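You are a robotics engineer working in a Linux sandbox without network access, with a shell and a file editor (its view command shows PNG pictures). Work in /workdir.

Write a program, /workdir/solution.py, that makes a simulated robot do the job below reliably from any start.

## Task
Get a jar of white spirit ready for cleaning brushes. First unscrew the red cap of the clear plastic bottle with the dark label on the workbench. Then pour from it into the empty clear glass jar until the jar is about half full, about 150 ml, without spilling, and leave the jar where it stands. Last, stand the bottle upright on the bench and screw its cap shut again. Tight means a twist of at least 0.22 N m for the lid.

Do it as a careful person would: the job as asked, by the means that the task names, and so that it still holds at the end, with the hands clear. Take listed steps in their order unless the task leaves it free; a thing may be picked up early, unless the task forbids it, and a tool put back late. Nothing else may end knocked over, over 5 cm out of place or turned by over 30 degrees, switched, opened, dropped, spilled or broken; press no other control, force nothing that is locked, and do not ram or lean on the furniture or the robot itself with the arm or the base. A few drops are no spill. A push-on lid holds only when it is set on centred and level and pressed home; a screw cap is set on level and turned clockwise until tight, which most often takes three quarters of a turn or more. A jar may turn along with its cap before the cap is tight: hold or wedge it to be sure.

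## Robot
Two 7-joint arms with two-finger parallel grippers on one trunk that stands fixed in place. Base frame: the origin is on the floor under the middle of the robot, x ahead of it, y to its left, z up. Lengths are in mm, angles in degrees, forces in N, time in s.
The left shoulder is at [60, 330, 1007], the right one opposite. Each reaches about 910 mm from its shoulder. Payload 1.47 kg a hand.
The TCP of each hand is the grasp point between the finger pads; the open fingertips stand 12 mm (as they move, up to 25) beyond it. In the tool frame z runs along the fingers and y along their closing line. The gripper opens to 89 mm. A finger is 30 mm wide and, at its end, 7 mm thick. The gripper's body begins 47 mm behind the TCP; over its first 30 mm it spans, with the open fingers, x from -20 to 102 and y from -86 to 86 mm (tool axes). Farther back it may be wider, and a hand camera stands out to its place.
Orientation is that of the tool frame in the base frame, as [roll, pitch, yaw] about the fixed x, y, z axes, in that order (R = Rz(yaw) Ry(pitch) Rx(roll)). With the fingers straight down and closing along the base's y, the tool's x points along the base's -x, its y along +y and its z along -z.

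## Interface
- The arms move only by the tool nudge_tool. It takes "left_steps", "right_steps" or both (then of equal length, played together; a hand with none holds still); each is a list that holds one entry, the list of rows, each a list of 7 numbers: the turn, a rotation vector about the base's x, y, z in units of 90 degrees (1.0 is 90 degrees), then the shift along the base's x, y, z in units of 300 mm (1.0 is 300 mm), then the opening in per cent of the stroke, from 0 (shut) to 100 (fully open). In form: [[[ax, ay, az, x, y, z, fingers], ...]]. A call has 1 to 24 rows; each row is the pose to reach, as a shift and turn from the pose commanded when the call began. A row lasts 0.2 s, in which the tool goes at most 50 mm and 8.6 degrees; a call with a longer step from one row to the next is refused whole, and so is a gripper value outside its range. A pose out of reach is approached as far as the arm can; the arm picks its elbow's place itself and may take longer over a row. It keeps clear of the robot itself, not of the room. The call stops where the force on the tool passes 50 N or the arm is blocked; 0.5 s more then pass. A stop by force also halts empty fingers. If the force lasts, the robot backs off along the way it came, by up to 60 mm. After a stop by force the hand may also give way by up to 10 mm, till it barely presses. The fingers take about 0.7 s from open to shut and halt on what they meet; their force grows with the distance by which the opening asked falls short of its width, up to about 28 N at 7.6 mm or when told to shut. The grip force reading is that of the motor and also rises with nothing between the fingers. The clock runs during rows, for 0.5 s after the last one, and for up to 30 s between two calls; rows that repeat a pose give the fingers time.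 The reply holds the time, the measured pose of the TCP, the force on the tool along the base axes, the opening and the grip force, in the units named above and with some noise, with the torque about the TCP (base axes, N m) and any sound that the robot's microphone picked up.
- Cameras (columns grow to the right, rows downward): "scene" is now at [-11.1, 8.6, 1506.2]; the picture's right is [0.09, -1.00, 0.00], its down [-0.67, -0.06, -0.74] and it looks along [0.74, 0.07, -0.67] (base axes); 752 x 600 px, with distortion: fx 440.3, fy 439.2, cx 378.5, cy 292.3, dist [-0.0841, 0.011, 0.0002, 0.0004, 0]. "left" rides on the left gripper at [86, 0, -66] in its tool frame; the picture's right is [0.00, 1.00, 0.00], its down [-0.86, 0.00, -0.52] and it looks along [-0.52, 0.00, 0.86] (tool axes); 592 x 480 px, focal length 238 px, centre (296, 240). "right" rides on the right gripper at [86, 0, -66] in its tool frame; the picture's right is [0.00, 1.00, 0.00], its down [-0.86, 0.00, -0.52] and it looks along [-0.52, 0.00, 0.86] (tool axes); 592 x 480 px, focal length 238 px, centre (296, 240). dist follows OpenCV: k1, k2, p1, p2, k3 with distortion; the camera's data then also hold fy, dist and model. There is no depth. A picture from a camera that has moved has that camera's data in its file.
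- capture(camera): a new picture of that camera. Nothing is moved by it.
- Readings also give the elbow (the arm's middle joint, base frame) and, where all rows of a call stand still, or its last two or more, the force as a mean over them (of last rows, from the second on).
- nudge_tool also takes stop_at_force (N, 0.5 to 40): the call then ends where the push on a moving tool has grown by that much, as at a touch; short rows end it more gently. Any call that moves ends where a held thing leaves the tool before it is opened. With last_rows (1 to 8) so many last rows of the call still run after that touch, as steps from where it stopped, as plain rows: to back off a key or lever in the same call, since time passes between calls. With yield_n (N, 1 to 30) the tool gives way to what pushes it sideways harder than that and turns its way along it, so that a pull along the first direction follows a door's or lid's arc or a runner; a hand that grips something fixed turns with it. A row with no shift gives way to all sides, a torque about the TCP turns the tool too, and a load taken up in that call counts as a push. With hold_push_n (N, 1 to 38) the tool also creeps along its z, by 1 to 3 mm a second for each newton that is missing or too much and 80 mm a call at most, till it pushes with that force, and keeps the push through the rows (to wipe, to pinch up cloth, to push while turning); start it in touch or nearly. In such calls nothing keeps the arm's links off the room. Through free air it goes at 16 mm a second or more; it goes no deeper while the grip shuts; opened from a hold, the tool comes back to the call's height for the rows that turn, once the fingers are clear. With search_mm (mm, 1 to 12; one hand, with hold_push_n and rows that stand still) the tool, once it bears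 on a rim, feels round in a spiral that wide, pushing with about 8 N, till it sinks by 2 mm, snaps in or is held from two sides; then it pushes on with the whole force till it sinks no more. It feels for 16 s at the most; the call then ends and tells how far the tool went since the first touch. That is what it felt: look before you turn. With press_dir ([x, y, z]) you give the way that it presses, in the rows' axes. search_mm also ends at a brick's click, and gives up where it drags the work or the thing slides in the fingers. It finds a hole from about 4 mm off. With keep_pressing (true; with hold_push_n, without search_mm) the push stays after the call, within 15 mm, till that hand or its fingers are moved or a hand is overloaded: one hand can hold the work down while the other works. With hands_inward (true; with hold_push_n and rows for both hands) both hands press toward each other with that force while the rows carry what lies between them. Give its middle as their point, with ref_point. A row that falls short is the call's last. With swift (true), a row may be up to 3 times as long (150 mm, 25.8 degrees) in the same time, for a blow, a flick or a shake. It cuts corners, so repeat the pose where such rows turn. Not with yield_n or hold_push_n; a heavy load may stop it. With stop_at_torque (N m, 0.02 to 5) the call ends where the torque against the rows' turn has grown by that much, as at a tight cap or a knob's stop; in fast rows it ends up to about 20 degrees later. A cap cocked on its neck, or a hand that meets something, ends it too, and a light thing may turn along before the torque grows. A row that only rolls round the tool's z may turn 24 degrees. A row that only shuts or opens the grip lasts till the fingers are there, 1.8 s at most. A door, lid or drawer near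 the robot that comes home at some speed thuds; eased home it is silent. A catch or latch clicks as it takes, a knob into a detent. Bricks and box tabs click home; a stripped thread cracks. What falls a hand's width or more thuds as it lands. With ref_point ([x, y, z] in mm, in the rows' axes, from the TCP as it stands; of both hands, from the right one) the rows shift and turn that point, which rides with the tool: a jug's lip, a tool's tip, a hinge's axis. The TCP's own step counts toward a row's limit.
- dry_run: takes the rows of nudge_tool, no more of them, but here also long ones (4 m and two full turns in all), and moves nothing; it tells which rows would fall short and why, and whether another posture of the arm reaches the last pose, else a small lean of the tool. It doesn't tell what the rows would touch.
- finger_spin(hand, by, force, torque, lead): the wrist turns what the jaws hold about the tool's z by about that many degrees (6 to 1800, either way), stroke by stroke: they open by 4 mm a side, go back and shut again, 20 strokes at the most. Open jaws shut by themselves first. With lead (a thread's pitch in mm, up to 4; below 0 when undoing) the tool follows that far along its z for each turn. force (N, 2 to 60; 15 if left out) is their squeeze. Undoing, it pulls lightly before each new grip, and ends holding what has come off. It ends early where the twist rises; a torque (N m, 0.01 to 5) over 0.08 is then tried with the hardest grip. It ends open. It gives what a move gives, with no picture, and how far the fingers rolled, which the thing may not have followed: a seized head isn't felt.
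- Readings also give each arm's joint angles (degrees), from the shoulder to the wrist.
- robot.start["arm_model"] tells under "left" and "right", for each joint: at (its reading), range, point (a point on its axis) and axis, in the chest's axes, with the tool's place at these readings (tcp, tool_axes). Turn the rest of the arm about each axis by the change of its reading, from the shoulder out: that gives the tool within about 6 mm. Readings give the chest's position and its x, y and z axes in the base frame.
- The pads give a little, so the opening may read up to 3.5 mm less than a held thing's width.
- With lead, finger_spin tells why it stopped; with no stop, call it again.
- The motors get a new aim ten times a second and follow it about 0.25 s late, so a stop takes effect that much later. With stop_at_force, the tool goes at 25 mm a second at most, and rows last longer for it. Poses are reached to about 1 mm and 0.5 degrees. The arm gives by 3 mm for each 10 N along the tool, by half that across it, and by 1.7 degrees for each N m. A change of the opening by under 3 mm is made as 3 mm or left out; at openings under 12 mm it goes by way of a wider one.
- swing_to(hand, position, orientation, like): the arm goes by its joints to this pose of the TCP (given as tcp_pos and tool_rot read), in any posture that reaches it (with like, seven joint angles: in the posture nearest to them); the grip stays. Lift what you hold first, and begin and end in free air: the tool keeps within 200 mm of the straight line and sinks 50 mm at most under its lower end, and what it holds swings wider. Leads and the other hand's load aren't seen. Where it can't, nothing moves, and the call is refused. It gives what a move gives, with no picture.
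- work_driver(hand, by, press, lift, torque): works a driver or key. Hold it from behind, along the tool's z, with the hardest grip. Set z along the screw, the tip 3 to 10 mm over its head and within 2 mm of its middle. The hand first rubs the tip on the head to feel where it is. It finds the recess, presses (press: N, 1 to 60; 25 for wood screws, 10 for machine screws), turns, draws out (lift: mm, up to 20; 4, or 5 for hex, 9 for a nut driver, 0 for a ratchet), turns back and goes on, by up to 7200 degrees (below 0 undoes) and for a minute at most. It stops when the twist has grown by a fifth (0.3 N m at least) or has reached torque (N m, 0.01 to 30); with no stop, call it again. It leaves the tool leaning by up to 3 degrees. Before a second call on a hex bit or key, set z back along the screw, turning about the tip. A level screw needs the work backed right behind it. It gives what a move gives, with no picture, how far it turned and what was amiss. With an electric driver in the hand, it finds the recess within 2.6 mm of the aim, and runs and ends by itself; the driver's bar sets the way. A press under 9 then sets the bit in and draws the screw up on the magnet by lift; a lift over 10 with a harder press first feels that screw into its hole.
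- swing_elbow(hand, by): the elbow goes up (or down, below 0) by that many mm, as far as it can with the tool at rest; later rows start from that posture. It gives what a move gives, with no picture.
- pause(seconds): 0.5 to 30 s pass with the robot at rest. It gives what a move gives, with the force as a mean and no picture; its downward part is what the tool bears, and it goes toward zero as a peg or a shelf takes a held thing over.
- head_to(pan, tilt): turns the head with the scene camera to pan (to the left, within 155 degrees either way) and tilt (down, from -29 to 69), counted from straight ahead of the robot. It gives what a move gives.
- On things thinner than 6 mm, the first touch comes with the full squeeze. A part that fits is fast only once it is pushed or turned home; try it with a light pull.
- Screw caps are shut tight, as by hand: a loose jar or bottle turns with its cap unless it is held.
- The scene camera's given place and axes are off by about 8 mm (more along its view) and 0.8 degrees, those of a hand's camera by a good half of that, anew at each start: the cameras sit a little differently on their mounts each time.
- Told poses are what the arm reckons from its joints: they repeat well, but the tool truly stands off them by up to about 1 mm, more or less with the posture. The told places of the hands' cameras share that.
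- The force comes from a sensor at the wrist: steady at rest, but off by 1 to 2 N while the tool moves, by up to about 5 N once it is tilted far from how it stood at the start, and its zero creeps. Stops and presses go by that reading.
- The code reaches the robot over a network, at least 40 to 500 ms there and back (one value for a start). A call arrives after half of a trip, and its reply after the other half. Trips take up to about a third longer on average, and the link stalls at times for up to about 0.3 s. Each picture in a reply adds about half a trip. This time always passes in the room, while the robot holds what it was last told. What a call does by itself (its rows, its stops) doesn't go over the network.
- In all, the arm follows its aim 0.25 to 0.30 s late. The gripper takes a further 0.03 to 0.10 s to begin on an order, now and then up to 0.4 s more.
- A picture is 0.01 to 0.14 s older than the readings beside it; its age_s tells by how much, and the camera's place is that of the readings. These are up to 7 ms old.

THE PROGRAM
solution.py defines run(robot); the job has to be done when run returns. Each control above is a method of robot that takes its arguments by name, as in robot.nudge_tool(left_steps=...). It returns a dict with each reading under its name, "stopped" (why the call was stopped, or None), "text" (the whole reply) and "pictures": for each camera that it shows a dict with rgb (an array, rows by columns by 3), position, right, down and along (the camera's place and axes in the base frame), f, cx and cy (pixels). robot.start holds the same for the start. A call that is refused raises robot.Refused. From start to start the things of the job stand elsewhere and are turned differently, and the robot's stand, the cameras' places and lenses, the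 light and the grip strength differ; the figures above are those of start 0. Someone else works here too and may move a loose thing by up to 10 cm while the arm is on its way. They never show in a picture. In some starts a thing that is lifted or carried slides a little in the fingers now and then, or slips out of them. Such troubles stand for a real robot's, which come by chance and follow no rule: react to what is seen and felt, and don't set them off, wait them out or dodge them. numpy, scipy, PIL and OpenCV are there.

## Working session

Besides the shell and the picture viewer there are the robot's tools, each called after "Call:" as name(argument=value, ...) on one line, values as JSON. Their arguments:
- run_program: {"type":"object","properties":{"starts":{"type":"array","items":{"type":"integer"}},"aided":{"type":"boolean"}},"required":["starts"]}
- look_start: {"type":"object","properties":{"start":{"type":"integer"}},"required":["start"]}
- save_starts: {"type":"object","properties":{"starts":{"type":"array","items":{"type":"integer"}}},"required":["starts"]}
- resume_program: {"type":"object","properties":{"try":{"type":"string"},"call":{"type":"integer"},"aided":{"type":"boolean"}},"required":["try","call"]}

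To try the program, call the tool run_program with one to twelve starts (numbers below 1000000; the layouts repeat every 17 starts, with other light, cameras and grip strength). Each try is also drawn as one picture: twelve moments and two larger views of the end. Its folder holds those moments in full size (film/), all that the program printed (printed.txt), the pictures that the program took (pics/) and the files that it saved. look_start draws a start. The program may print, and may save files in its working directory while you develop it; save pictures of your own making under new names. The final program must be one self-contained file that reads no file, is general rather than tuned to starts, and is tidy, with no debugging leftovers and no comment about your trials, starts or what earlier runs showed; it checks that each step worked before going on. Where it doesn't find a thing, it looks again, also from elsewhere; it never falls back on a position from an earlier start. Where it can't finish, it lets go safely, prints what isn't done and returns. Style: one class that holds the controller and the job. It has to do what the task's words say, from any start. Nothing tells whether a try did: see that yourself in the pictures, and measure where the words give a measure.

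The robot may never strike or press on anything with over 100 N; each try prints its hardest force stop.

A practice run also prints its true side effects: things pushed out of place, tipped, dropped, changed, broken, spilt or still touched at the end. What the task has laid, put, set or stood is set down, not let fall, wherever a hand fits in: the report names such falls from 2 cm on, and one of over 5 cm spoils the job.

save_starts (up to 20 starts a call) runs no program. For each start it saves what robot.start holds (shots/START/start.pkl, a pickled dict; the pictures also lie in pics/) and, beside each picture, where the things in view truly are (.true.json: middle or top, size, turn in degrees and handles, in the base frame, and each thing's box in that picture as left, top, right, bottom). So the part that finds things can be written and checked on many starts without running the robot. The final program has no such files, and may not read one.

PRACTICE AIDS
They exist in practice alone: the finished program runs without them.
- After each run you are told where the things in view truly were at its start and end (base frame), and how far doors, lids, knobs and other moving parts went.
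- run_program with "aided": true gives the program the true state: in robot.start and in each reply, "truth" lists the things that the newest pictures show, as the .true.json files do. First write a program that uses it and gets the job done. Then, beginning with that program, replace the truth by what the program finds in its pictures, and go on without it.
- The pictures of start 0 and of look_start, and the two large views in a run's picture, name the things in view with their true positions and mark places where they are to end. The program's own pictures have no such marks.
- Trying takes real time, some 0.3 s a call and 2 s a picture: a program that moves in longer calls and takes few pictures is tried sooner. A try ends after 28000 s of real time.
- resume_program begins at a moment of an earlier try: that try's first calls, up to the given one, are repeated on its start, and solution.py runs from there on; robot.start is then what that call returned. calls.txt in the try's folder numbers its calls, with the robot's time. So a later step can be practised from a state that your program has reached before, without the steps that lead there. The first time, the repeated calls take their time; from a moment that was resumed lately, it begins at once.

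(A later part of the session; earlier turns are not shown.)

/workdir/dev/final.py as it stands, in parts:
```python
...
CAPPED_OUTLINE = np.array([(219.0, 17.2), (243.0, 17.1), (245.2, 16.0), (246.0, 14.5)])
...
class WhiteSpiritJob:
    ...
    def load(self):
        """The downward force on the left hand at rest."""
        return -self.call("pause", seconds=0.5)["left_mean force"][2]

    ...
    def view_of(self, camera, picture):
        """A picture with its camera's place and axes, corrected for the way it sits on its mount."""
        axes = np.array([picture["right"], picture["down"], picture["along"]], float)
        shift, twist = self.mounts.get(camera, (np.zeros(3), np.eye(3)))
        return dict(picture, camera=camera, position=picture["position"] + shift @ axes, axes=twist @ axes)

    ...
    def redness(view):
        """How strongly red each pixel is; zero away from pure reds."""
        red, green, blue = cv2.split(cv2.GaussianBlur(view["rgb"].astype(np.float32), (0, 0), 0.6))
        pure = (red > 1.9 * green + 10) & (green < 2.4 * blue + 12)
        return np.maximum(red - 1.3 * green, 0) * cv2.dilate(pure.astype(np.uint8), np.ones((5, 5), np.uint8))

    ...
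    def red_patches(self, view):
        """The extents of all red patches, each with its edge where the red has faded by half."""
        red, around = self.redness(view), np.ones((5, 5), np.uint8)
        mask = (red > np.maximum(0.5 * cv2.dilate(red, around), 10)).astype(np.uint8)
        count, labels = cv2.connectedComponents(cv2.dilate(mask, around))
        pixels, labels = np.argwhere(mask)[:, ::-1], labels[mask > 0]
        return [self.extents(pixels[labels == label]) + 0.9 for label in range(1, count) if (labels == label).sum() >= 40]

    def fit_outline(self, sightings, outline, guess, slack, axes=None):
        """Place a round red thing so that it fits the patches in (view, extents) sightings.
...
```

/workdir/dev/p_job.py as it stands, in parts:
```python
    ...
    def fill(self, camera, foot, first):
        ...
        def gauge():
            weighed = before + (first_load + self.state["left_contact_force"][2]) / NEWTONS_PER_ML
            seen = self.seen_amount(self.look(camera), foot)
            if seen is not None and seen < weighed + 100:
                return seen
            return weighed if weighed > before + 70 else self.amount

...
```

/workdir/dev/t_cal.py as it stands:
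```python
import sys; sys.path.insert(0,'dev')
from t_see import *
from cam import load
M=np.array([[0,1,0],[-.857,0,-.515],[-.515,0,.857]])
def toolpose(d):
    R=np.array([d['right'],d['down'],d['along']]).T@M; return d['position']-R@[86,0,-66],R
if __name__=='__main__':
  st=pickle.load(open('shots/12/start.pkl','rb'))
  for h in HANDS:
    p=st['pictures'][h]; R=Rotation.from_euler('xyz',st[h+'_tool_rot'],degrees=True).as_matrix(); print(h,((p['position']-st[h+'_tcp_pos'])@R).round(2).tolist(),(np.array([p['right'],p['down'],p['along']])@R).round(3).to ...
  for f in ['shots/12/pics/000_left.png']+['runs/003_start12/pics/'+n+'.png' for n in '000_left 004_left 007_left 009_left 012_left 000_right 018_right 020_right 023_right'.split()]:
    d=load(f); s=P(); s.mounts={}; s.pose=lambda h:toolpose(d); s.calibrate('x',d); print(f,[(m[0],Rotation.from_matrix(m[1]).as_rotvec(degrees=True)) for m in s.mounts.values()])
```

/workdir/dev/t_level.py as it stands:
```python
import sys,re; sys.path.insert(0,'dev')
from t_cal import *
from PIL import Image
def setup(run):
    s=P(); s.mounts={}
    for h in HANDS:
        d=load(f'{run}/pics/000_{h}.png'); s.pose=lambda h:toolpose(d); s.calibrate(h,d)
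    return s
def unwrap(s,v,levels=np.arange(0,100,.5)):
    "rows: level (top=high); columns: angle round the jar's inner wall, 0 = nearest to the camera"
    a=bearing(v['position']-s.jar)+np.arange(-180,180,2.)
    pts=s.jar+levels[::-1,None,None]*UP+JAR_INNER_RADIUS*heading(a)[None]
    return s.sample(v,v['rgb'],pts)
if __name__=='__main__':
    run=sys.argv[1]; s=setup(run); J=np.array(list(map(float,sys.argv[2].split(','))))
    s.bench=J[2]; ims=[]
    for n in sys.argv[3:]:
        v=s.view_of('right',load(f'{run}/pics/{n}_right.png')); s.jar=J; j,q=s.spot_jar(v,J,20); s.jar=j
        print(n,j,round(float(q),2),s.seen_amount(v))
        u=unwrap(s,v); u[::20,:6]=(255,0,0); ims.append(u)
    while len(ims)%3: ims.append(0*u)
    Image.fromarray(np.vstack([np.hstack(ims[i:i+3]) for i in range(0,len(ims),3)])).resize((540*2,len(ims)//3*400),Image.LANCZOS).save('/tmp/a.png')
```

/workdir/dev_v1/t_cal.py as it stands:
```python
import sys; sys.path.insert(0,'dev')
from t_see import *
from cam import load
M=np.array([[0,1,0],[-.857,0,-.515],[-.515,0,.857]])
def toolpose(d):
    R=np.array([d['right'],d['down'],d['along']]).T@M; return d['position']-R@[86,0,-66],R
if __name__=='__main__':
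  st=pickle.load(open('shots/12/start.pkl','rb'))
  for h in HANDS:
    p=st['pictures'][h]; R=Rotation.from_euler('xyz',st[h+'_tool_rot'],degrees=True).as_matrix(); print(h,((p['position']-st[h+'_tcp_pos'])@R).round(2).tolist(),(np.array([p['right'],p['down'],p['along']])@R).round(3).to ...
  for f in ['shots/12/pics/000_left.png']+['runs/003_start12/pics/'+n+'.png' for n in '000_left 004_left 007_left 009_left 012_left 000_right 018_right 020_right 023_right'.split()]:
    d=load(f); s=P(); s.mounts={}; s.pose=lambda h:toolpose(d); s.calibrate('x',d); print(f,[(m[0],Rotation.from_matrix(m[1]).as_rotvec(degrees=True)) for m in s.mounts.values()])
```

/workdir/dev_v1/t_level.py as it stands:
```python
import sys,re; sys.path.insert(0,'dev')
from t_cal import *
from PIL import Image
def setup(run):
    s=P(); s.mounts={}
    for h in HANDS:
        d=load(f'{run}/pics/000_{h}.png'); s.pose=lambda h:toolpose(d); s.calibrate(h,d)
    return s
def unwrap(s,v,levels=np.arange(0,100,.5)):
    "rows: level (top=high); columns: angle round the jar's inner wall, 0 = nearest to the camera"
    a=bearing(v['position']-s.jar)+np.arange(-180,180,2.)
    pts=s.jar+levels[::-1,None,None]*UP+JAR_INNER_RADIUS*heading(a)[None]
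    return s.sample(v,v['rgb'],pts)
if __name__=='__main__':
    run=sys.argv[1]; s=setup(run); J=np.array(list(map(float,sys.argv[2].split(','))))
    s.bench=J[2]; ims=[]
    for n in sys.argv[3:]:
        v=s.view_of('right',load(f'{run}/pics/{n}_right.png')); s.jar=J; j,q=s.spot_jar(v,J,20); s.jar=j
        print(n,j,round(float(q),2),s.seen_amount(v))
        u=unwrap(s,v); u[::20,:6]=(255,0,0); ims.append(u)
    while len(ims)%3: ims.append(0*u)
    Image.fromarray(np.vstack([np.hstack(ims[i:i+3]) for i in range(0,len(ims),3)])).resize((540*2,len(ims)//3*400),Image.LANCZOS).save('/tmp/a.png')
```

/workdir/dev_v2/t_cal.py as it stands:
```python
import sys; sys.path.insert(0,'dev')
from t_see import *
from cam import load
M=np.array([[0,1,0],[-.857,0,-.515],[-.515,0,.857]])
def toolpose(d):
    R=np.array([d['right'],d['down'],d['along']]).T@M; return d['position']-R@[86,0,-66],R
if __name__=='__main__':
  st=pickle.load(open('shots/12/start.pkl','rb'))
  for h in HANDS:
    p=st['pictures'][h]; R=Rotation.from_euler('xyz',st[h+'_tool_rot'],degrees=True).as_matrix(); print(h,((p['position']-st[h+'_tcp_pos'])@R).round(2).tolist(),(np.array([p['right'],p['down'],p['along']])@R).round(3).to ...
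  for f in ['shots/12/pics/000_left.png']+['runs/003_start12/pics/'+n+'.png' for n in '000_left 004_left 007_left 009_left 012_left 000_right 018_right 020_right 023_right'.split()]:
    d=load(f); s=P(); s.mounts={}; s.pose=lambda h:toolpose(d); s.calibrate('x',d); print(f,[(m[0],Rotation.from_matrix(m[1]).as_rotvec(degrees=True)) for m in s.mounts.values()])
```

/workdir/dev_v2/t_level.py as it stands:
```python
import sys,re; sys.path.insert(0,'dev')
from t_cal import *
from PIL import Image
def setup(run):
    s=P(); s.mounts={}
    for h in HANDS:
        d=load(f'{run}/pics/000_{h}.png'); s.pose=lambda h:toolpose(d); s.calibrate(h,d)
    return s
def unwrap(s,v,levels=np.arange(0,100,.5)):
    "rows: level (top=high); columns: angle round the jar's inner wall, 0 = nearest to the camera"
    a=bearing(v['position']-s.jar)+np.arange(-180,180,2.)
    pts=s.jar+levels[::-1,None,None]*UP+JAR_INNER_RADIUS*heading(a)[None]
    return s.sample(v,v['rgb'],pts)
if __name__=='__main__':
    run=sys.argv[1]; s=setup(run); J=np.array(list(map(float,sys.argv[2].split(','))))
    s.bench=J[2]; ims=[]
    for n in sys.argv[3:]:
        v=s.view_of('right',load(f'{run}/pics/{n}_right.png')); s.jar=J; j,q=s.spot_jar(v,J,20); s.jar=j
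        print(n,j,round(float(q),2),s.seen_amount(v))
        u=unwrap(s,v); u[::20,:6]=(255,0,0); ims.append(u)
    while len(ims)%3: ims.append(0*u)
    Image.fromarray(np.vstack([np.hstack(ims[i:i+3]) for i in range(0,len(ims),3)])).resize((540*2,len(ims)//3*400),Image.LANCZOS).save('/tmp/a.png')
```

Call:
run_program(starts=[5,16,18,20,23,25,26,29,30,31,19,27], aided=true)

```text
start 5: the program ran to its end; ended at 253 s after 126 calls; force stops 0; side effects: none; picture: runs/011_start5/film.png
truly, at the start (base frame, mm): white spirit bottle middle [639.0, 54.0, 901.0], turned 22.0 degrees; brush jar middle [547.0, 304.0, 834.0], turned 7.0 degrees; lid middle [639.0, 54.0, 1015.0], turned 22.0 degrees
truly, at the end (base frame, mm): white spirit bottle middle [630.0, -131.0, 901.0], turned 5.0 degrees; brush jar middle [547.0, 304.0, 834.0], turned 7.0 degrees; lid middle [630.0, -131.0, 1016.0], turned 114.0 degrees
, 30, 22, 61, -10, 92, 20]
#120 [2s] t=238.8 capture right TRUE bottle=[630, -131, 902]/0 sh jar=[547, 304, 834]/0 lid=[629, -131, 1016]/0
    cap_height -0.07341558034681839
    screw_cap True
#121 [3s] t=240.8 nudge_tool right p=[627.0, -132.9, 1070.3] F=[-0.02, -0.13, 0.4] w=73.3/54.1 q=[5, 30, 22, 61, -10, 92, 21]
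#122 [2s] t=242.3 nudge_tool right p=[627.1, -132.9, 1070.3] F=[0.1, 0.0, 0.6] w=73.3/54.1 q=[5, 30, 22, 61, -11, 92, 20]
#123 [6s] t=245.0 nudge_tool right p=[519.6, -280.5, 1189.7] F=[-0.3, 0.7, 0.2] w=73.3/88.7 q=[-6, -30, 6, 124, 21, 48, -29]
#124 [2s] t=246.6 nudge_tool left p=[619.1, -122.5, 924.9] F=[0.32, 0.54, 1.51] w=88.7/88.7 q=[55, 57, -22, 103, 4, -67, 17]
#125 [2s] t=248.2 nudge_tool left p=[563.5, -78.8, 925.5] F=[0.3, 0.3, 2.1] w=88.7/88.7 q=[57, 50, -22, 120, 4, -77, 16]
#126 [6s] t=252.6 nudge_tool left p=[679.1, 399.6, 1190.1] F=[1.4, 0.9, 2.3] w=88.7/88.7 q=[34, 9, -52, 127, -24, -48, 24]
The job is done. The jar holds about 162 ml.
real end 14:41:07

start 16: the program ran to its end; ended at 162 s after 104 calls; force stops 0; side effects: none; picture: runs/011_start16/film.png
truly, at the start (base frame, mm): white spirit bottle middle [655.0, -219.0, 901.0], turned -85.0 degrees; brush jar middle [621.0, -13.0, 834.0], turned 105.0 degrees; lid middle [655.0, -219.0, 1015.0], turned -85.0 degrees
truly, at the end (base frame, mm): white spirit bottle middle [682.0, -234.0, 901.0], turned -76.0 degrees; brush jar middle [621.0, -13.0, 834.0], turned 105.0 degrees; lid middle [682.0, -234.0, 1016.0], turned 9.0 degrees
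24, 46, -15, 97, 21]
#98 [2s] t=149.7 capture right TRUE bottle=[682, -233, 902]/0 sh jar=[621, -13, 834]/0 lid=[682, -232, 1016]/0
    cap_height 0.538387507025277
    screw_cap True
#99 [2s] t=150.9 nudge_tool right p=[682.5, -230.1, 1070.9] F=[-0.03, -0.3, -0.78] w=73.3/54.4 q=[-2, 39, 24, 46, -15, 97, 21]
#100 [2s] t=151.9 nudge_tool right p=[682.5, -230.2, 1070.9] F=[-0.1, -0.2, -0.7] w=73.3/54.4 q=[-2, 39, 24, 46, -15, 97, 20]
#101 [5s] t=154.5 nudge_tool right p=[520.2, -279.8, 1189.6] F=[0.5, 0.5, -0.2] w=73.3/88.4 q=[-17, -30, 14, 124, 28, 50, -34]
#102 [2s] t=155.7 nudge_tool left p=[679.9, -231.8, 909.7] F=[0.06, -0.03, 0.4] w=88.4/88.4 q=[76, 98, -78, 69, 31, -28, 59]
#103 [3s] t=157.1 nudge_tool left p=[620.1, -195.9, 909.3] F=[0.1, 0.1, 0.2] w=88.4/88.4 q=[89, 91, -71, 93, 27, -40, 59]
#104 [6s] t=161.8 nudge_tool left p=[679.9, 399.8, 1190.3] F=[0.2, -0.1, 0.2] w=88.4/88.4 q=[55, 33, -88, 123, -32, -58, 56]
The job is done. The jar holds about 143 ml.
real end 14:36:13

start 18: the program ran to its end; ended at 184 s after 115 calls; force stops 0; side effects: none; picture: runs/011_start18/film.png
truly, at the start (base frame, mm): white spirit bottle middle [780.0, -5.0, 901.0], turned 148.0 degrees; brush jar middle [725.0, 244.0, 834.0], turned -122.0 degrees; lid middle [780.0, -5.0, 1015.0], turned 148.0 degrees
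truly, at the end (base frame, mm): white spirit bottle middle [623.0, -117.0, 901.0], turned 146.0 degrees; brush jar middle [725.0, 244.0, 834.0], turned -122.0 degrees; lid middle [623.0, -117.0, 1016.0], turned -120.0 degrees
6, 62, -13, 90, 21]
#109 [1s] t=173.1 capture right TRUE bottle=[622, -116, 902]/1 sh jar=[725, 244, 834]/0 lid=[622, -115, 1016]/1
    cap_height 0.9433520179127299
    screw_cap True
#110 [1s] t=174.3 nudge_tool right p=[622.9, -113.0, 1070.7] F=[-0.12, -0.07, 0.02] w=74.8/54.0 q=[5, 30, 26, 62, -13, 90, 21]
#111 [2s] t=175.3 nudge_tool right p=[622.9, -113.0, 1070.7] F=[0.0, 0.1, 0.0] w=74.8/54.0 q=[5, 30, 26, 62, -13, 90, 20]
#112 [4s] t=177.7 nudge_tool right p=[519.4, -279.5, 1190.1] F=[0.2, 0.0, -0.1] w=74.8/88.8 q=[-9, -30, 8, 124, 22, 49, -30]
#113 [2s] t=178.9 nudge_tool left p=[620.5, -114.4, 909.9] F=[-0.87, 0.08, -0.02] w=88.4/88.8 q=[80, 81, -63, 104, 12, -65, 59]
#114 [1s] t=180.1 nudge_tool left p=[565.1, -70.9, 910.1] F=[-1.1, 0.3, -0.2] w=88.4/88.8 q=[87, 78, -63, 121, 13, -74, 59]
#115 [6s] t=184.4 nudge_tool left p=[679.9, 401.2, 1190.1] F=[-0.7, 0.0, 0.2] w=88.4/88.8 q=[55, 40, -92, 121, -33, -61, 64]
The job is done. The jar holds about 145 ml.
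real end 14:37:16

start 20: the program ran to its end; ended at 181 s after 112 calls; force stops 0; side effects: none; picture: runs/011_start20/film.png
truly, at the start (base frame, mm): white spirit bottle middle [675.0, -343.0, 901.0], turned -13.0 degrees; brush jar middle [715.0, 193.0, 834.0], turned -97.0 degrees; lid middle [675.0, -343.0, 1015.0], turned -13.0 degrees
truly, at the end (base frame, mm): white spirit bottle middle [610.0, -273.0, 901.0], turned -3.0 degrees; brush jar middle [715.0, 193.0, 834.0], turned -97.0 degrees; lid middle [610.0, -273.0, 1016.0], turned 102.0 degrees
-11, 85, 20]
#106 [2s] t=168.6 capture right TRUE bottle=[609, -273, 901]/0 sh jar=[715, 193, 834]/0 lid=[609, -273, 1016]/0
    cap_height 0.8489920823341208
    screw_cap True
#107 [2s] t=169.9 nudge_tool right p=[608.8, -271.6, 1068.6] F=[-0.07, 0.16, 0.25] w=73.1/54.3 q=[-25, 19, 39, 80, -11, 85, 20]
#108 [2s] t=170.9 nudge_tool right p=[608.8, -271.6, 1068.6] F=[0.0, 0.2, 0.3] w=73.1/54.3 q=[-25, 19, 39, 80, -11, 85, 20]
#109 [5s] t=173.5 nudge_tool right p=[520.0, -280.6, 1190.6] F=[0.0, 0.9, -0.1] w=73.1/88.5 q=[-27, -32, 21, 123, 34, 53, -38]
#110 [2s] t=174.7 nudge_tool left p=[608.5, -270.7, 908.6] F=[-0.93, -0.49, 0.41] w=88.5/88.5 q=[75, 87, -62, 74, 14, -48, 54]
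#111 [2s] t=176.1 nudge_tool left p=[560.8, -219.4, 909.1] F=[-0.7, -0.4, -0.4] w=88.5/88.5 q=[85, 80, -60, 97, 13, -60, 54]
#112 [8s] t=181.1 nudge_tool left p=[679.5, 401.1, 1190.5] F=[-1.0, -0.3, -0.1] w=88.5/88.5 q=[55, 34, -89, 122, -33, -59, 58]
The job is done. The jar holds about 140 ml.
real end 14:35:49

start 23: the program ran to its end; ended at 200 s after 117 calls; force stops 0; side effects: none; picture: runs/011_start23/film.png
truly, at the start (base frame, mm): white spirit bottle middle [812.0, 2.0, 901.0], turned 80.0 degrees; brush jar middle [671.0, 130.0, 834.0], turned -131.0 degrees
truly, at the end (base frame, mm): white spirit bottle middle [627.0, -125.0, 901.0], turned 66.0 degrees; brush jar middle [671.0, 130.0, 834.0], turned -131.0 degrees; lid middle [627.0, -125.0, 1016.0], turned 166.0 degrees
, 62, -12, 90, 20]
#111 [1s] t=187.4 capture right TRUE bottle=[627, -124, 902]/1 sh jar=[671, 130, 834]/0 lid=[626, -123, 1016]/1
    cap_height 0.7416548898778501
    screw_cap True
#112 [2s] t=188.7 nudge_tool right p=[627.1, -121.1, 1071.2] F=[0.03, 0.09, 0.19] w=72.8/53.9 q=[4, 30, 25, 62, -12, 90, 20]
#113 [1s] t=189.7 nudge_tool right p=[627.1, -121.2, 1071.2] F=[0.2, 0.1, 0.2] w=72.8/53.9 q=[4, 30, 25, 62, -12, 90, 20]
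#114 [4s] t=192.3 nudge_tool right p=[519.5, -280.6, 1189.6] F=[0.4, 0.0, 0.7] w=72.8/88.7 q=[-8, -30, 8, 124, 22, 49, -30]
#115 [1s] t=193.6 nudge_tool left p=[624.5, -122.7, 911.4] F=[-0.35, -3.79, -0.97] w=88.3/88.7 q=[80, 82, -64, 102, 13, -63, 59]
#116 [1s] t=194.8 nudge_tool left p=[569.5, -79.3, 911.3] F=[-0.2, -3.8, -1.1] w=88.3/88.7 q=[87, 79, -63, 120, 13, -72, 60]
#117 [4s] t=199.9 nudge_tool left p=[679.2, 398.8, 1189.9] F=[-1.0, -4.4, -2.3] w=88.3/88.7 q=[55, 40, -93, 122, -33, -61, 64]
The job is done. The jar holds about 155 ml.
real end 14:37:57

start 25: the program ran to its end; ended at 167 s after 102 calls; force stops 0; side effects: none; picture: runs/011_start25/film.png
truly, at the start (base frame, mm): white spirit bottle middle [593.0, -193.0, 901.0], turned -172.0 degrees; brush jar middle [765.0, 191.0, 834.0], turned -58.0 degrees; lid middle [593.0, -193.0, 1015.0], turned -172.0 degrees
truly, at the end (base frame, mm): white spirit bottle middle [596.0, -193.0, 901.0], turned -175.0 degrees; brush jar middle [765.0, 191.0, 834.0], turned -58.0 degrees; lid middle [596.0, -193.0, 1016.0], turned -70.0 degrees
 79, -12, 86, 20]
#96 [2s] t=155.2 capture right TRUE bottle=[596, -193, 902]/0 sh jar=[765, 191, 834]/0 lid=[596, -192, 1016]/0
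    cap_height -0.5920713578609593
    screw_cap True
#97 [2s] t=156.4 nudge_tool right p=[597.4, -190.2, 1071.9] F=[0.0, -0.09, 0.13] w=73.8/54.2 q=[-16, 20, 40, 79, -12, 86, 20]
#98 [2s] t=157.5 nudge_tool right p=[597.4, -190.2, 1071.9] F=[0.2, -0.2, -0.1] w=73.8/54.2 q=[-16, 20, 40, 79, -12, 86, 20]
#99 [5s] t=159.9 nudge_tool right p=[519.8, -280.4, 1190.2] F=[0.5, -1.8, 0.2] w=73.8/88.5 q=[-22, -31, 17, 123, 31, 52, -36]
#100 [2s] t=161.2 nudge_tool left p=[594.7, -191.1, 910.9] F=[0.23, -1.62, 2.17] w=88.5/88.5 q=[83, 84, -65, 96, 12, -59, 60]
#101 [2s] t=162.4 nudge_tool left p=[544.5, -141.9, 911.1] F=[0.2, -1.5, 2.2] w=88.5/88.5 q=[90, 80, -64, 114, 13, -69, 61]
#102 [8s] t=166.9 nudge_tool left p=[680.1, 400.2, 1189.9] F=[-0.7, -1.1, 2.3] w=88.5/88.5 q=[54, 40, -92, 121, -33, -61, 64]
The job is done. The jar holds about 153 ml.
real end 14:34:50

start 26: the program ran to its end; ended at 168 s after 104 calls; force stops 0; side effects: none; picture: runs/011_start26/film.png
truly, at the start (base frame, mm): white spirit bottle middle [643.0, -203.0, 901.0], turned -43.0 degrees; brush jar middle [596.0, 41.0, 834.0], turned 51.0 degrees; lid middle [643.0, -203.0, 1015.0], turned -43.0 degrees
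truly, at the end (base frame, mm): white spirit bottle middle [656.0, -208.0, 901.0], turned -46.0 degrees; brush jar middle [596.0, 41.0, 834.0], turned 51.0 degrees; lid middle [656.0, -208.0, 1016.0], turned 51.0 degrees
, -13, 93, 20]
#98 [2s] t=156.0 capture right TRUE bottle=[657, -209, 902]/0 sh jar=[596, 41, 834]/0 lid=[657, -210, 1016]/0
    cap_height -0.29582584314039195
    screw_cap True
#99 [2s] t=157.4 nudge_tool right p=[654.7, -210.0, 1068.6] F=[1.09, -0.23, -0.18] w=73.2/54.4 q=[-4, 32, 26, 58, -13, 93, 20]
#100 [2s] t=158.4 nudge_tool right p=[654.7, -210.0, 1068.6] F=[1.0, -0.2, -0.3] w=73.2/54.4 q=[-4, 32, 26, 58, -13, 93, 20]
#101 [6s] t=160.9 nudge_tool right p=[519.8, -280.4, 1189.9] F=[1.2, 0.2, -0.5] w=73.2/88.8 q=[-15, -30, 12, 124, 26, 50, -32]
#102 [2s] t=162.2 nudge_tool left p=[654.1, -207.3, 908.5] F=[-0.39, -0.22, -0.03] w=88.3/88.8 q=[76, 82, -53, 78, 33, -41, 32]
#103 [3s] t=163.5 nudge_tool left p=[594.0, -171.7, 908.0] F=[-0.1, -0.3, 0.3] w=88.3/88.8 q=[85, 74, -50, 100, 31, -52, 33]
#104 [6s] t=168.3 nudge_tool left p=[679.2, 400.2, 1190.0] F=[0.0, 0.2, 0.1] w=88.3/88.8 q=[52, 17, -74, 125, -28, -50, 36]
The job is done. The jar holds about 155 ml.
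real end 14:36:09

start 29: the program ran to its end; ended at 211 s after 112 calls; force stops 0; side effects: none; picture: runs/011_start29/film.png
truly, at the start (base frame, mm): white spirit bottle middle [587.0, -164.0, 901.0], turned -155.0 degrees; brush jar middle [641.0, 259.0, 834.0], turned -128.0 degrees; lid middle [587.0, -164.0, 1015.0], turned -155.0 degrees
truly, at the end (base frame, mm): white spirit bottle middle [590.0, -167.0, 901.0], turned -149.0 degrees; brush jar middle [641.0, 259.0, 834.0], turned -128.0 degrees; lid middle [590.0, -167.0, 1016.0], turned -60.0 degrees
 80, -11, 85, 20]
#106 [1s] t=197.7 capture right TRUE bottle=[590, -167, 902]/0 sh jar=[641, 259, 834]/0 lid=[590, -166, 1016]/0
    cap_height 0.25217541852714476
    screw_cap True
#107 [2s] t=199.4 nudge_tool right p=[588.3, -166.7, 1069.8] F=[0.02, 0.25, -0.13] w=72.8/53.9 q=[-12, 18, 37, 80, -11, 85, 20]
#108 [2s] t=200.7 nudge_tool right p=[588.3, -166.7, 1069.8] F=[0.0, 0.3, 0.0] w=72.8/53.9 q=[-12, 18, 37, 80, -11, 85, 20]
#109 [4s] t=203.1 nudge_tool right p=[519.5, -280.3, 1190.3] F=[0.8, -0.3, -0.1] w=72.8/88.7 q=[-18, -30, 14, 124, 28, 51, -34]
#110 [2s] t=204.5 nudge_tool left p=[588.9, -164.6, 909.5] F=[0.1, 0.28, 1.53] w=88.3/88.7 q=[62, 61, -27, 100, 5, -67, 22]
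#111 [2s] t=206.0 nudge_tool left p=[537.3, -116.5, 909.5] F=[-0.3, 0.2, 1.6] w=88.3/88.7 q=[65, 55, -26, 118, 5, -77, 20]
#112 [7s] t=210.7 nudge_tool left p=[680.2, 400.7, 1189.3] F=[0.3, -0.7, 1.1] w=88.3/88.7 q=[40, 11, -59, 126, -25, -48, 28]
The job is done. The jar holds about 164 ml.
real end 14:39:42

start 30: the program ran to its end; ended at 197 s after 125 calls; force stops 0; side effects: none; picture: runs/011_start30/film.png
truly, at the start (base frame, mm): white spirit bottle middle [689.0, -144.0, 901.0], turned 162.0 degrees; brush jar middle [746.0, 174.0, 834.0], turned 162.0 degrees; lid middle [689.0, -144.0, 1015.0], turned 162.0 degrees
truly, at the end (base frame, mm): white spirit bottle middle [634.0, -152.0, 901.0], turned 155.0 degrees; brush jar middle [746.0, 174.0, 834.0], turned 162.0 degrees; lid middle [634.0, -152.0, 1016.0], turned -103.0 degrees
0, 62, -10, 90, 20]
#119 [1s] t=185.8 capture right TRUE bottle=[635, -152, 902]/1 sh jar=[746, 174, 834]/0 lid=[636, -153, 1016]/1
    cap_height 0.6344382164137414
    screw_cap True
#120 [1s] t=187.1 nudge_tool right p=[636.4, -151.8, 1071.0] F=[-0.12, 0.25, -0.14] w=72.9/54.2 q=[5, 29, 20, 62, -10, 90, 20]
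#121 [1s] t=188.2 nudge_tool right p=[636.4, -151.8, 1071.0] F=[-0.3, 0.2, -0.2] w=72.9/54.2 q=[5, 29, 20, 62, -10, 90, 20]
#122 [3s] t=190.5 nudge_tool right p=[519.7, -280.4, 1190.0] F=[0.3, 0.3, 0.0] w=72.9/88.5 q=[-4, -29, 5, 124, 20, 48, -28]
#123 [1s] t=191.8 nudge_tool left p=[635.8, -150.8, 911.0] F=[-0.12, 0.23, 0.14] w=88.5/88.5 q=[78, 85, -66, 95, 13, -59, 61]
#124 [1s] t=193.1 nudge_tool left p=[582.2, -105.4, 910.3] F=[-0.1, 0.5, -0.1] w=88.5/88.5 q=[86, 82, -65, 113, 13, -69, 62]
#125 [5s] t=197.3 nudge_tool left p=[679.5, 400.5, 1190.0] F=[-0.3, 0.1, 0.0] w=88.5/88.5 q=[54, 42, -94, 121, -33, -62, 67]
The job is done. The jar holds about 142 ml.
real end 14:36:48

start 31: the program ran to its end; ended at 180 s after 114 calls; force stops 0; side effects: none; picture: runs/011_start31/film.png
truly, at the start (base frame, mm): white spirit bottle middle [596.0, -332.0, 901.0], turned -94.0 degrees; brush jar middle [726.0, 216.0, 834.0], turned 141.0 degrees; lid middle [596.0, -332.0, 1015.0], turned -94.0 degrees
truly, at the end (base frame, mm): white spirit bottle middle [568.0, -301.0, 901.0], turned -93.0 degrees; brush jar middle [726.0, 216.0, 834.0], turned 141.0 degrees; lid middle [568.0, -301.0, 1016.0], turned 24.0 degrees
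 -7, 81, 20]
#108 [2s] t=167.6 capture right TRUE bottle=[568, -300, 902]/1 sh jar=[726, 216, 834]/0 lid=[567, -299, 1016]/1
    cap_height 2.3001661238259885
    screw_cap True
#109 [2s] t=168.8 nudge_tool right p=[564.7, -296.8, 1068.8] F=[-0.27, -0.02, -0.38] w=73.7/51.7 q=[-47, 8, 55, 94, -7, 81, 20]
#110 [2s] t=169.7 nudge_tool right p=[564.7, -296.8, 1068.8] F=[-0.3, 0.0, -0.4] w=73.7/51.7 q=[-47, 8, 55, 94, -7, 81, 20]
#111 [5s] t=172.1 nudge_tool right p=[520.2, -280.1, 1190.4] F=[-0.2, 0.2, -0.1] w=73.7/88.5 q=[-36, -34, 27, 122, 40, 56, -42]
#112 [2s] t=173.3 nudge_tool left p=[565.5, -297.7, 907.8] F=[-0.65, -0.42, 0.42] w=88.9/88.5 q=[81, 87, -63, 76, 14, -49, 55]
#113 [2s] t=174.5 nudge_tool left p=[520.8, -243.7, 907.9] F=[-0.8, -0.9, 0.5] w=88.9/88.5 q=[90, 81, -61, 99, 13, -61, 55]
#114 [10s] t=179.6 nudge_tool left p=[680.3, 399.9, 1189.7] F=[-0.5, -0.4, 0.3] w=88.9/88.5 q=[55, 35, -90, 122, -32, -58, 58]
The job is done. The jar holds about 152 ml.
real end 14:35:23

start 19: the program ran to its end; ended at 93 s after 83 calls; force stops 0; side effects: none; picture: runs/011_start19/film.png
truly, at the start (base frame, mm): white spirit bottle middle [701.0, -103.0, 901.0], turned 5.0 degrees; brush jar middle [664.0, 284.0, 834.0], turned -130.0 degrees; lid middle [701.0, -103.0, 1015.0], turned 5.0 degrees
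truly, at the end (base frame, mm): white spirit bottle middle [701.0, -103.0, 901.0], turned 5.0 degrees; brush jar middle [664.0, 284.0, 834.0], turned -130.0 degrees; lid middle [701.0, -103.0, 1015.0], turned 5.0 degrees
 lid=[701, -103, 1015]/0
#78 [2s] t=87.3 capture scene TRUE bottle=[701, -103, 901]/0 sh jar=[664, 284, 834]/0 lid=[701, -103, 1015]/0
    survey (array([ 702.8, -104.3,  781. ]), array([667., 286., 781.]), ['left', 'right', 'scene'])
Not done: taking the bottle, as the bottle could not be taken.
#79 [2s] t=88.8 nudge_tool right p=[520.3, -280.0, 1190.1] F=[-0.14, 0.21, -0.02] w=88.9/88.9 q=[-111, 48, 136, 122, -41, 57, 16]
#80 [1s] t=89.8 nudge_tool right p=[520.3, -279.9, 1190.0] F=[0.0, 0.0, 0.1] w=88.9/88.9 q=[-112, 48, 137, 122, -41, 56, 20]
#81 [2s] t=91.0 nudge_tool right p=[520.3, -279.9, 1190.0] F=[-0.1, 0.1, -0.3] w=88.9/88.9 q=[-111, 48, 136, 122, -41, 57, 16]
#82 [1s] t=92.1 nudge_tool left p=[680.0, 399.8, 1190.3] F=[-4.66, 2.63, -2.25] w=88.9/88.9 q=[54, 47, -97, 120, -33, -64, 73]
#83 [1s] t=93.3 nudge_tool left p=[680.0, 399.7, 1190.3] F=[-4.68, 2.63, -2.24] w=88.9/88.9 q=[54, 47, -97, 120, -33, -64, 73]
The job is not done. The jar holds about 0 ml.
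real end 14:17:12

start 27: the program ran to its end; ended at 241 s after 113 calls; force stops 0; side effects: none; picture: runs/011_start27/film.png
truly, at the start (base frame, mm): white spirit bottle middle [755.0, -96.0, 901.0], turned 79.0 degrees; brush jar middle [624.0, 236.0, 834.0], turned -103.0 degrees; lid middle [755.0, -96.0, 1015.0], turned 79.0 degrees
truly, at the end (base frame, mm): white spirit bottle middle [651.0, -187.0, 901.0], turned 64.0 degrees; brush jar middle [624.0, 236.0, 834.0], turned -103.0 degrees; lid middle [651.0, -187.0, 1016.0], turned 170.0 degrees
4, 60, -12, 91, 21]
#107 [2s] t=226.6 capture right TRUE bottle=[650, -186, 902]/0 sh jar=[624, 236, 834]/0 lid=[650, -185, 1016]/0
    cap_height 0.46189600840784806
    screw_cap True
#108 [3s] t=228.6 nudge_tool right p=[651.1, -184.2, 1072.0] F=[0.24, -0.1, 0.13] w=72.8/54.4 q=[0, 31, 24, 60, -12, 91, 21]
#109 [2s] t=230.0 nudge_tool right p=[651.1, -184.3, 1072.0] F=[0.2, -0.2, -0.1] w=72.8/54.4 q=[0, 31, 24, 60, -12, 91, 20]
#110 [5s] t=232.6 nudge_tool right p=[520.0, -280.0, 1189.2] F=[0.8, -0.2, 0.0] w=72.8/88.3 q=[-11, -30, 9, 124, 24, 49, -31]
#111 [3s] t=234.2 nudge_tool left p=[649.5, -184.5, 912.4] F=[-0.05, -1.18, 1.02] w=88.3/88.3 q=[58, 69, -29, 83, 6, -57, 24]
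#112 [2s] t=236.1 nudge_tool left p=[596.7, -138.1, 912.8] F=[-0.1, -1.0, 0.9] w=88.3/88.3 q=[62, 60, -29, 104, 5, -68, 23]
#113 [8s] t=240.9 nudge_tool left p=[680.4, 400.6, 1190.5] F=[0.1, -1.0, 0.8] w=88.3/88.3 q=[41, 11, -60, 126, -25, -48, 27]
The job is done. The jar holds about 151 ml.
real end 14:40:14
```

```bash
cd /workdir && cut -c1-210 runs/011_start19/printed.txt | head -50; for s in 5 16 18 20 23 25 26 29 30 31 27; do echo "=== $s"; grep -E "seen_amount|lift_bottle|watch_jar|fill|slipped|Looking|Trying|not seen|seat_cap|cap_offset" runs/011_start$s/printed.txt | tr '\n' ' ' | sed -E 's/ +/ /g; s/seen_amount//g; s/, .tilt.,/@/g; s/np.float64//g'; echo; done
```

```text
real start 14:14:29
#1 [3s] t=2.3 nudge_tool left p=[370.5, 400.1, 1229.9] F=[0.0, -1.0, 0.1] w=88.9/88.9 q=[54, -34, -37, 93, -21, 113, -168]
#2 [1s] t=3.5 nudge_tool right p=[345.4, -279.4, 1230.0] F=[0.1, 0.4, 0.3] w=88.9/88.9 q=[62, -34, -28, 97, -16, 113, -148]
#3 [7s] t=9.0 swing_to left p=[680.0, 400.4, 1189.8] F=[-4.5, 2.8, -2.2] w=88.9/88.9 q=[54, 48, -97, 120, -33, -65, 73]
#4 [8s] t=14.3 swing_to right p=[519.5, -280.0, 1190.1] F=[-0.2, 0.2, -0.1] w=88.9/88.9 q=[-105, 52, 135, 122, -47, 61, 19]
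#5 [2s] t=14.3 capture right TRUE bottle=[701, -103, 901]/0 sh jar=[664, 284, 834]/0 lid=[701, -103, 1015]/0
#6 [1s] t=14.3 capture scene TRUE bottle=[701, -103, 901]/0 sh jar=[664, 284, 834]/0 lid=[701, -103, 1015]/0
    aim_scene_camera True
    survey (array([ 702.4, -104.2,  780.6]), array([666. , 285. , 780.6]), ['left', 'right', 'scene'])
#7 [4s] t=17.8 nudge_tool right p=[632.4, -128.6, 1132.2] F=[-0.4, 0.3, 0.1] w=88.9/88.9 q=[-64, 24, 96, 103, -37, 48, 23]
#8 [1s] t=17.8 capture right TRUE bottle=[701, -103, 901]/0 sh jar=[664, 284, 834]/0 lid=[701, -103, 1015]/0
    track_jar (array([667. , 284. , 780.6]), array([666. , 285. , 780.6]))
Looking again, as the bottle is not where it was.
#9 [1s] t=18.9 nudge_tool right p=[632.4, -128.7, 1132.1] F=[-0.49, 0.37, -0.1] w=88.9/88.9 q=[-64, 24, 96, 103, -37, 48, 23]
#10 [1s] t=19.9 nudge_tool right p=[632.4, -128.5, 1132.2] F=[-0.2, 0.0, 0.0] w=88.9/88.9 q=[-64, 24, 96, 102, -38, 48, 20]
#11 [3s] t=21.9 nudge_tool right p=[520.0, -280.0, 1189.6] F=[0.0, 0.2, -0.6] w=88.9/88.9 q=[-106, 52, 135, 122, -46, 60, 19]
#12 [1s] t=22.9 nudge_tool left p=[680.0, 400.1, 1190.0] F=[-4.71, 2.8, -2.33] w=88.9/88.9 q=[54, 48, -97, 120, -33, -64, 73]
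#13 [1s] t=24.1 nudge_tool left p=[680.0, 400.1, 1190.1] F=[-4.6, 2.8, -2.3] w=88.9/88.9 q=[54, 48, -97, 120, -33, -64, 73]
#14 [1s] t=24.1 capture right TRUE bottle=[701, -103, 901]/0 sh jar=[664, 284, 834]/0 lid=[701, -103, 1015]/0
#15 [1s] t=24.1 capture scene TRUE bottle=[701, -103, 901]/0 sh jar=[664, 284, 834]/0 lid=[701, -103, 1015]/0
    survey (array([ 702.2, -104.9,  782.1]), array([667. , 285. , 782.1]), ['left', 'right', 'scene'])
#16 [3s] t=26.7 nudge_tool right p=[632.2, -129.0, 1133.2] F=[-0.2, 0.2, -0.1] w=88.9/88.9 q=[-64, 22, 96, 102, -35, 48, 22]
#17 [1s] t=26.7 capture right TRUE bottle=[701, -103, 901]/0 sh jar=[664, 284, 834]/0 lid=[701, -103, 1015]/0
    track_jar (array([667. , 283. , 782.1]), array([667. , 285. , 782.1]))
Looking again, as the bottle is not where it was.
#18 [1s] t=27.9 nudge_tool right p=[632.2, -129.6, 1133.5] F=[-0.27, 0.21, 0.11] w=88.9/88.9 q=[-64, 22, 96, 103, -35, 47, 22]
#19 [1s] t=28.9 nudge_tool right p=[632.3, -129.7, 1133.6] F=[-0.1, 0.1, 0.2] w=88.9/88.9 q=[-64, 23, 96, 102, -36, 48, 21]
#20 [2s] t=30.9 nudge_tool right p=[520.1, -280.2, 1189.9] F=[-0.4, 0.3, -0.8] w=88.9/88.9 q=[-107, 51, 135, 122, -46, 60, 19]
#21 [2s] t=31.9 nudge_tool left p=[680.0, 399.8, 1190.1] F=[-4.7, 2.5, -2.41] w=88.9/88.9 q=[54, 48, -97, 120, -33, -64, 73]
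#22 [1s] t=33.1 nudge_tool left p=[680.0, 399.8, 1190.1] F=[-4.72, 2.47, -2.41] w=88.9/88.9 q=[54, 48, -97, 120, -33, -64, 73]
#23 [1s] t=33.1 capture right TRUE bottle=[701, -103, 901]/0 sh jar=[664, 284, 834]/0 lid=[701, -103, 1015]/0
#24 [2s] t=33.1 capture scene TRUE bottle=[701, -103, 901]/0 sh jar=[664, 284, 834]/0 lid=[701, -103, 1015]/0
    survey (array([ 702.6, -104.5,  781.1]), array([667. , 285. , 781.1]), ['left', 'right', 'scene'])
#25 [2s] t=35.6 nudge_tool right p=[632.7, -128.7, 1133.4] F=[-0.5, 0.2, 0.3] w=88.9/88.9 q=[-65, 20, 95, 103, -32, 46, 21]
#26 [1s] t=35.6 capture right TRUE bottle=[701, -103, 901]/0 sh jar=[664, 284, 834]/0 lid=[701, -103, 1015]/0
    track_jar (array([666. , 283. , 781.1]), array([667. , 285. , 781.1]))
Looking again, as the bottle is not where it was.
#27 [1s] t=36.8 nudge_tool right p=[632.9, -129.1, 1132.3] F=[-0.49, 0.19, 0.2] w=88.9/88.9 q=[-65, 20, 95, 103, -32, 46, 21]
#28 [1s] t=37.7 nudge_tool right p=[632.9, -129.0, 1132.4] F=[-0.1, 0.4, 0.3] w=88.9/88.9 q=[-65, 20, 95, 103, -33, 46, 20]
#29 [2s] t=39.9 nudge_tool right p=[520.3, -280.6, 1189.7] F=[-0.5, 0.3, -0.1] w=88.9/88.9 q=[-108, 50, 136, 122, -45, 59, 18]
#30 [2s] t=40.9 nudge_tool left p=[679.9, 399.6, 1190.4] F=[-4.51, 2.8, -2.09] w=88.9/88.9 q=[54, 48, -97, 120, -33, -64, 73]
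#31 [1s] t=42.1 nudge_tool left p=[679.9, 399.6, 1190.4] F=[-4.48, 2.84, -2.1] w=88.9/88.9 q=[54, 48, -97, 120, -33, -64, 73]
#32 [1s] t=42.1 capture right TRUE bottle=[701, -103, 901]/0 sh jar=[664, 284, 834]/0 lid=[701, -103, 1015]/0
#33 [2s] t=42.1 capture scene TRUE bottle=[701, -103, 901]/0 sh jar=[664, 284, 834]/0 lid=[701, -103, 1015]/0
    survey (array([ 702.4, -104.7,  781.5]), array([667. , 285. , 781.5]), ['left', 'right', 'scene'])
#34 [3s] t=44.7 nudge_tool right p=[632.2, -129.4, 1133.1] F=[-0.2, 0.4, 0.2] w=88.9/88.9 q=[-66, 19, 95, 103, -30, 45, 19]
#35 [1s] t=44.7 capture right TRUE bottle=[701, -103, 901]/0 sh jar=[664, 284, 834]/0 lid=[701, -103, 1015]/0
    track_jar (array([667. , 284. , 781.5]), array([667. , 285. , 781.5]))
Looking again, as the bottle is not where it was.
#36 [1s] t=45.9 nudge_tool right p=[632.2, -129.5, 1133.0] F=[-0.34, 0.47, -0.01] w=88.9/88.9 q=[-66, 19, 95, 103, -30, 45, 20]
=== 5
 cap_offset [1.4 0.3 0.8] lift_bottle (359, 86.5) watch_jar ('right', array([549. , 299. , 780.9]))  (None@ 86.5)  (None@ 87.5)  (62.1@ 88.4)  (75.9@ 88.5)  (87.7@ 88.5)  (95.0@ 88.9)  (108.5@ 89.3)  (118.0@ 89.5)  (124.2@ 89.5)  (130.0@ 89.7)  (137.5@ 89.9)  (143.7@ 90.0)  (146.5@ 90.2)  (161.1@ 90.4)  (161.6@ 78.4) fill (161.6, (90.39886407759074)) The bottle's neck is not seen; going by the left hand's grip on it. cap_offset [ 1.1 0.4 -6.5] seat_cap True 
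=== 16
 cap_offset [ 2.6 -0.3 -0.6] lift_bottle (410, 85.1) watch_jar ('scene', array([619. , -14. , 780.4]))  (None@ 85.1)  (None@ 86.1)  (None@ 87.0)  (None@ 88.0)  (None@ 89.0)  (None@ 89.9)  (46.1@ 90.9)  (55.6@ 91.2)  (65.5@ 91.3)  (70.8@ 92.0)  (80.9@ 92.7)  (99.9@ 93.4)  (113.7@ 93.5)  (124.6@ 93.5)  (138.6@ 93.5)  (143.3@ 81.5) fill (143.3, (93.54354512638541)) cap_offset [ 3.4 0.2 -1.1] seat_cap True 
=== 18
 cap_offset [ 1.2 -0.7 1.8] lift_bottle (421, 84.8) watch_jar ('right', array([719. , 242. , 782.3]))  (None@ 84.8)  (None@ 85.8)  (None@ 86.7)  (None@ 87.7)  (20.5@ 88.7)  (32.4@ 89.3)  (54.3@ 89.8)  (76.0@ 90.3)  (87.1@ 90.5)  (105.2@ 90.8)  (117.3@ 91.0)  (126.1@ 91.0)  (142.7@ 91.0)  (144.6@ 79.0) fill (144.6, (91.00000679419288)) cap_offset [ 1.7 -0.2 1.5] seat_cap True 
=== 20
 cap_offset [ 0.1 -0.7 0.3] lift_bottle (448, 84.1) watch_jar ('scene', array([713. , 192. , 780.1]))  (None@ 84.0)  (None@ 85.0)  (None@ 86.0)  (None@ 86.9)  (None@ 87.9)  (25.5@ 88.9)  (45.6@ 89.5)  (62.2@ 89.7)  (81.8@ 90.2)  (97.5@ 90.5)  (110.5@ 90.6)  (121.1@ 90.7)  (None@ 90.7)  (140.1@ 78.7) fill (140.1, (90.67520906860992)) cap_offset [ 0.2 -0.6 0.2] seat_cap True 
=== 23
 cap_offset [1.4 0.4 2.3] lift_bottle (373, 86.2) watch_jar ('right', array([669. , 126. , 782.8]))  (None@ 86.1)  (None@ 87.1)  (None@ 88.1)  (None@ 89.1)  (44.2@ 90.0)  (67.2@ 90.3)  (87.2@ 90.3)  (100.8@ 90.5)  (112.4@ 90.6)  (119.4@ 90.7)  (130.2@ 90.8)  (134.0@ 90.9)  (136.2@ 91.0)  (150.1@ 91.3)  (154.7@ 79.3) fill (154.7, (91.29116044248195)) cap_offset [ 1.7 -0.5 1.3] seat_cap True 
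=== 25
 cap_offset [1.4 0.3 0.7] lift_bottle (416, 85.0) watch_jar ('scene', array([762. , 192. , 781.3]))  (None@ 84.9)  (None@ 85.9)  (None@ 86.9)  (None@ 87.9)  (25.7@ 88.8)  (47.4@ 89.4)  (66.6@ 89.7)  (84.8@ 90.0)  (97.8@ 90.3)  (109.8@ 90.4)  (128.7@ 90.6)  (133.6@ 90.6)  (141.4@ 90.6)  (147.0@ 90.7)  (153.1@ 78.7) fill (153.1, (90.74752847419576)) cap_offset [1.7 0.4 0.6] seat_cap True 
=== 26
 cap_offset [ 1.1 -0.2 -0.4] lift_bottle (401, 85.4) watch_jar ('scene', array([597., 45., 779.]))  (None@ 85.3)  (None@ 86.3)  (None@ 87.3)  (None@ 88.3)  (None@ 89.2)  (34.2@ 90.2)  (56.1@ 90.6)  (73.9@ 90.8)  (85.7@ 91.1)  (105.4@ 91.5)  (114.9@ 91.6)  (121.4@ 91.6)  (124.4@ 91.7)  (136.7@ 91.9)  (150.5@ 92.0)  (154.7@ 80.0) fill (154.7, (92.04315749365608)) cap_offset None seat_cap True 
=== 29
 cap_offset [0.5 0.5 1.5] lift_bottle (407, 85.2) watch_jar ('right', array([639., 253., 782.]))  (None@ 85.2)  (None@ 86.2)  (None@ 87.1)  (None@ 88.1)  (33.8@ 89.1)  (58.5@ 89.5)  (148.4@ 89.6)  (86.6@ 77.6) fill (86.6, (89.62350457306513))  (83.3@ 89.4)  (91.3@ 90.2)  (105.6@ 90.9)  (123.7@ 91.1)  (131.1@ 91.1)  (138.0@ 91.1)  (143.6@ 91.3)  (151.1@ 91.5)  (164.2@ 79.5) fill (164.2, (91.45762473749575)) cap_offset [ 0.5 -0.4 -4.7] seat_cap True 
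=== 30
Looking again, as the bottle is not where it was. cap_offset [1.2 0.6 2.2] lift_bottle (387, 85.8) watch_jar ('scene', array([742. , 172. , 782.2]))  (None@ 85.7)  (None@ 86.7)  (None@ 87.7)  (None@ 88.7)  (33.4@ 89.6)  (59.5@ 90.1)  (77.4@ 90.2)  (93.0@ 90.4)  (105.8@ 90.6)  (116.3@ 90.7)  (131.3@ 90.8)  (None@ 90.8)  (142.0@ 78.8) fill (142.0, (90.81427507959704)) cap_offset [0.8 0.3 2.5] seat_cap True 
=== 31
 cap_offset [1.7 0.2 0.8] lift_bottle (421, 84.8) watch_jar ('scene', array([729. , 216. , 781.2]))  (None@ 84.8)  (None@ 85.8)  (None@ 86.7)  (None@ 87.7)  (28.6@ 88.7)  (42.0@ 89.2)  (62.7@ 89.6)  (77.8@ 90.0)  (93.5@ 90.4)  (110.9@ 90.6)  (123.0@ 90.6)  (128.3@ 90.6)  (138.7@ 90.7)  (146.2@ 90.8)  (151.7@ 78.8) fill (151.7, (90.82908054207945)) cap_offset [1.5 0.1 0.9] seat_cap True 
=== 27
 cap_offset [1.3 0.3 2.8] lift_bottle (362, 86.5) watch_jar ('scene', array([620. , 233. , 783.5]))  (None@ 86.4)  (None@ 87.4)  (43.7@ 88.4)  (61.2@ 88.7)  (None@ 88.7)  (86.3@ 89.2)  (98.3@ 89.6)  (121.1@ 89.9)  (130.7@ 89.9)  (135.2@ 89.9)  (140.7@ 90.1)  (150.1@ 90.3)  (151.0@ 78.3) fill (151.0, (90.28095011473926)) cap_offset [4.4 0.4 1.6] seat_cap True 
```

```bash
cd /workdir && ls runs/011_start19/pics | head -14 | tr '\n' ' '; cat > dev/t_red.py <<'EOF'
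import sys,re; sys.path.insert(0,'dev')
from t_level import *
run,f=sys.argv[1:3]; s=setup(run); cam=f.split('_')[1]; v=s.view_of(cam,load(f'{run}/pics/{f}.png'))
guess=np.array(eval(sys.argv[3]),float); slack=np.array(eval(sys.argv[4]),float); outline=eval(sys.argv[5]) if len(sys.argv)>5 else CAPPED_OUTLINE
im=v['rgb'].copy(); red=s.redness(v)
for p in s.red_patches(v):
    foot,m=s.fit_outline([(v,p)],outline,guess,slack); print('patch',(p[0]-p[8])/2,(p[4]-p[12])/2,p[0]+p[8],p[4]+p[12],foot,round(float(m),2))
mask=(red>np.maximum(0.5*cv2.dilate(red,np.ones((5,5),np.uint8)),10))
im2=im.copy(); im2[mask]=(0,255,255)
Image.fromarray(np.hstack([im,im2])).save('/tmp/a.png')
EOF
python3 dev/t_red.py runs/011_start19 010_right "702,-104,780.6" "8,100,100"
```

```text
000_left.json 000_left.png 000_right.json 000_right.png 000_scene.json 000_scene.png 007_right.json 007_right.png 008_scene.json 008_scene.png 010_right.json 010_right.png 017_right.json 017_right.png patch 296.0 225.00000000000006 39.799999999999955 29.799999999999983 [ 702. -104.  777.] 2.46
patch 565.5 307.5000000000001 52.799999999999955 10.799999999999898 [ 718.6 -417.5  724.8] 3.03
```

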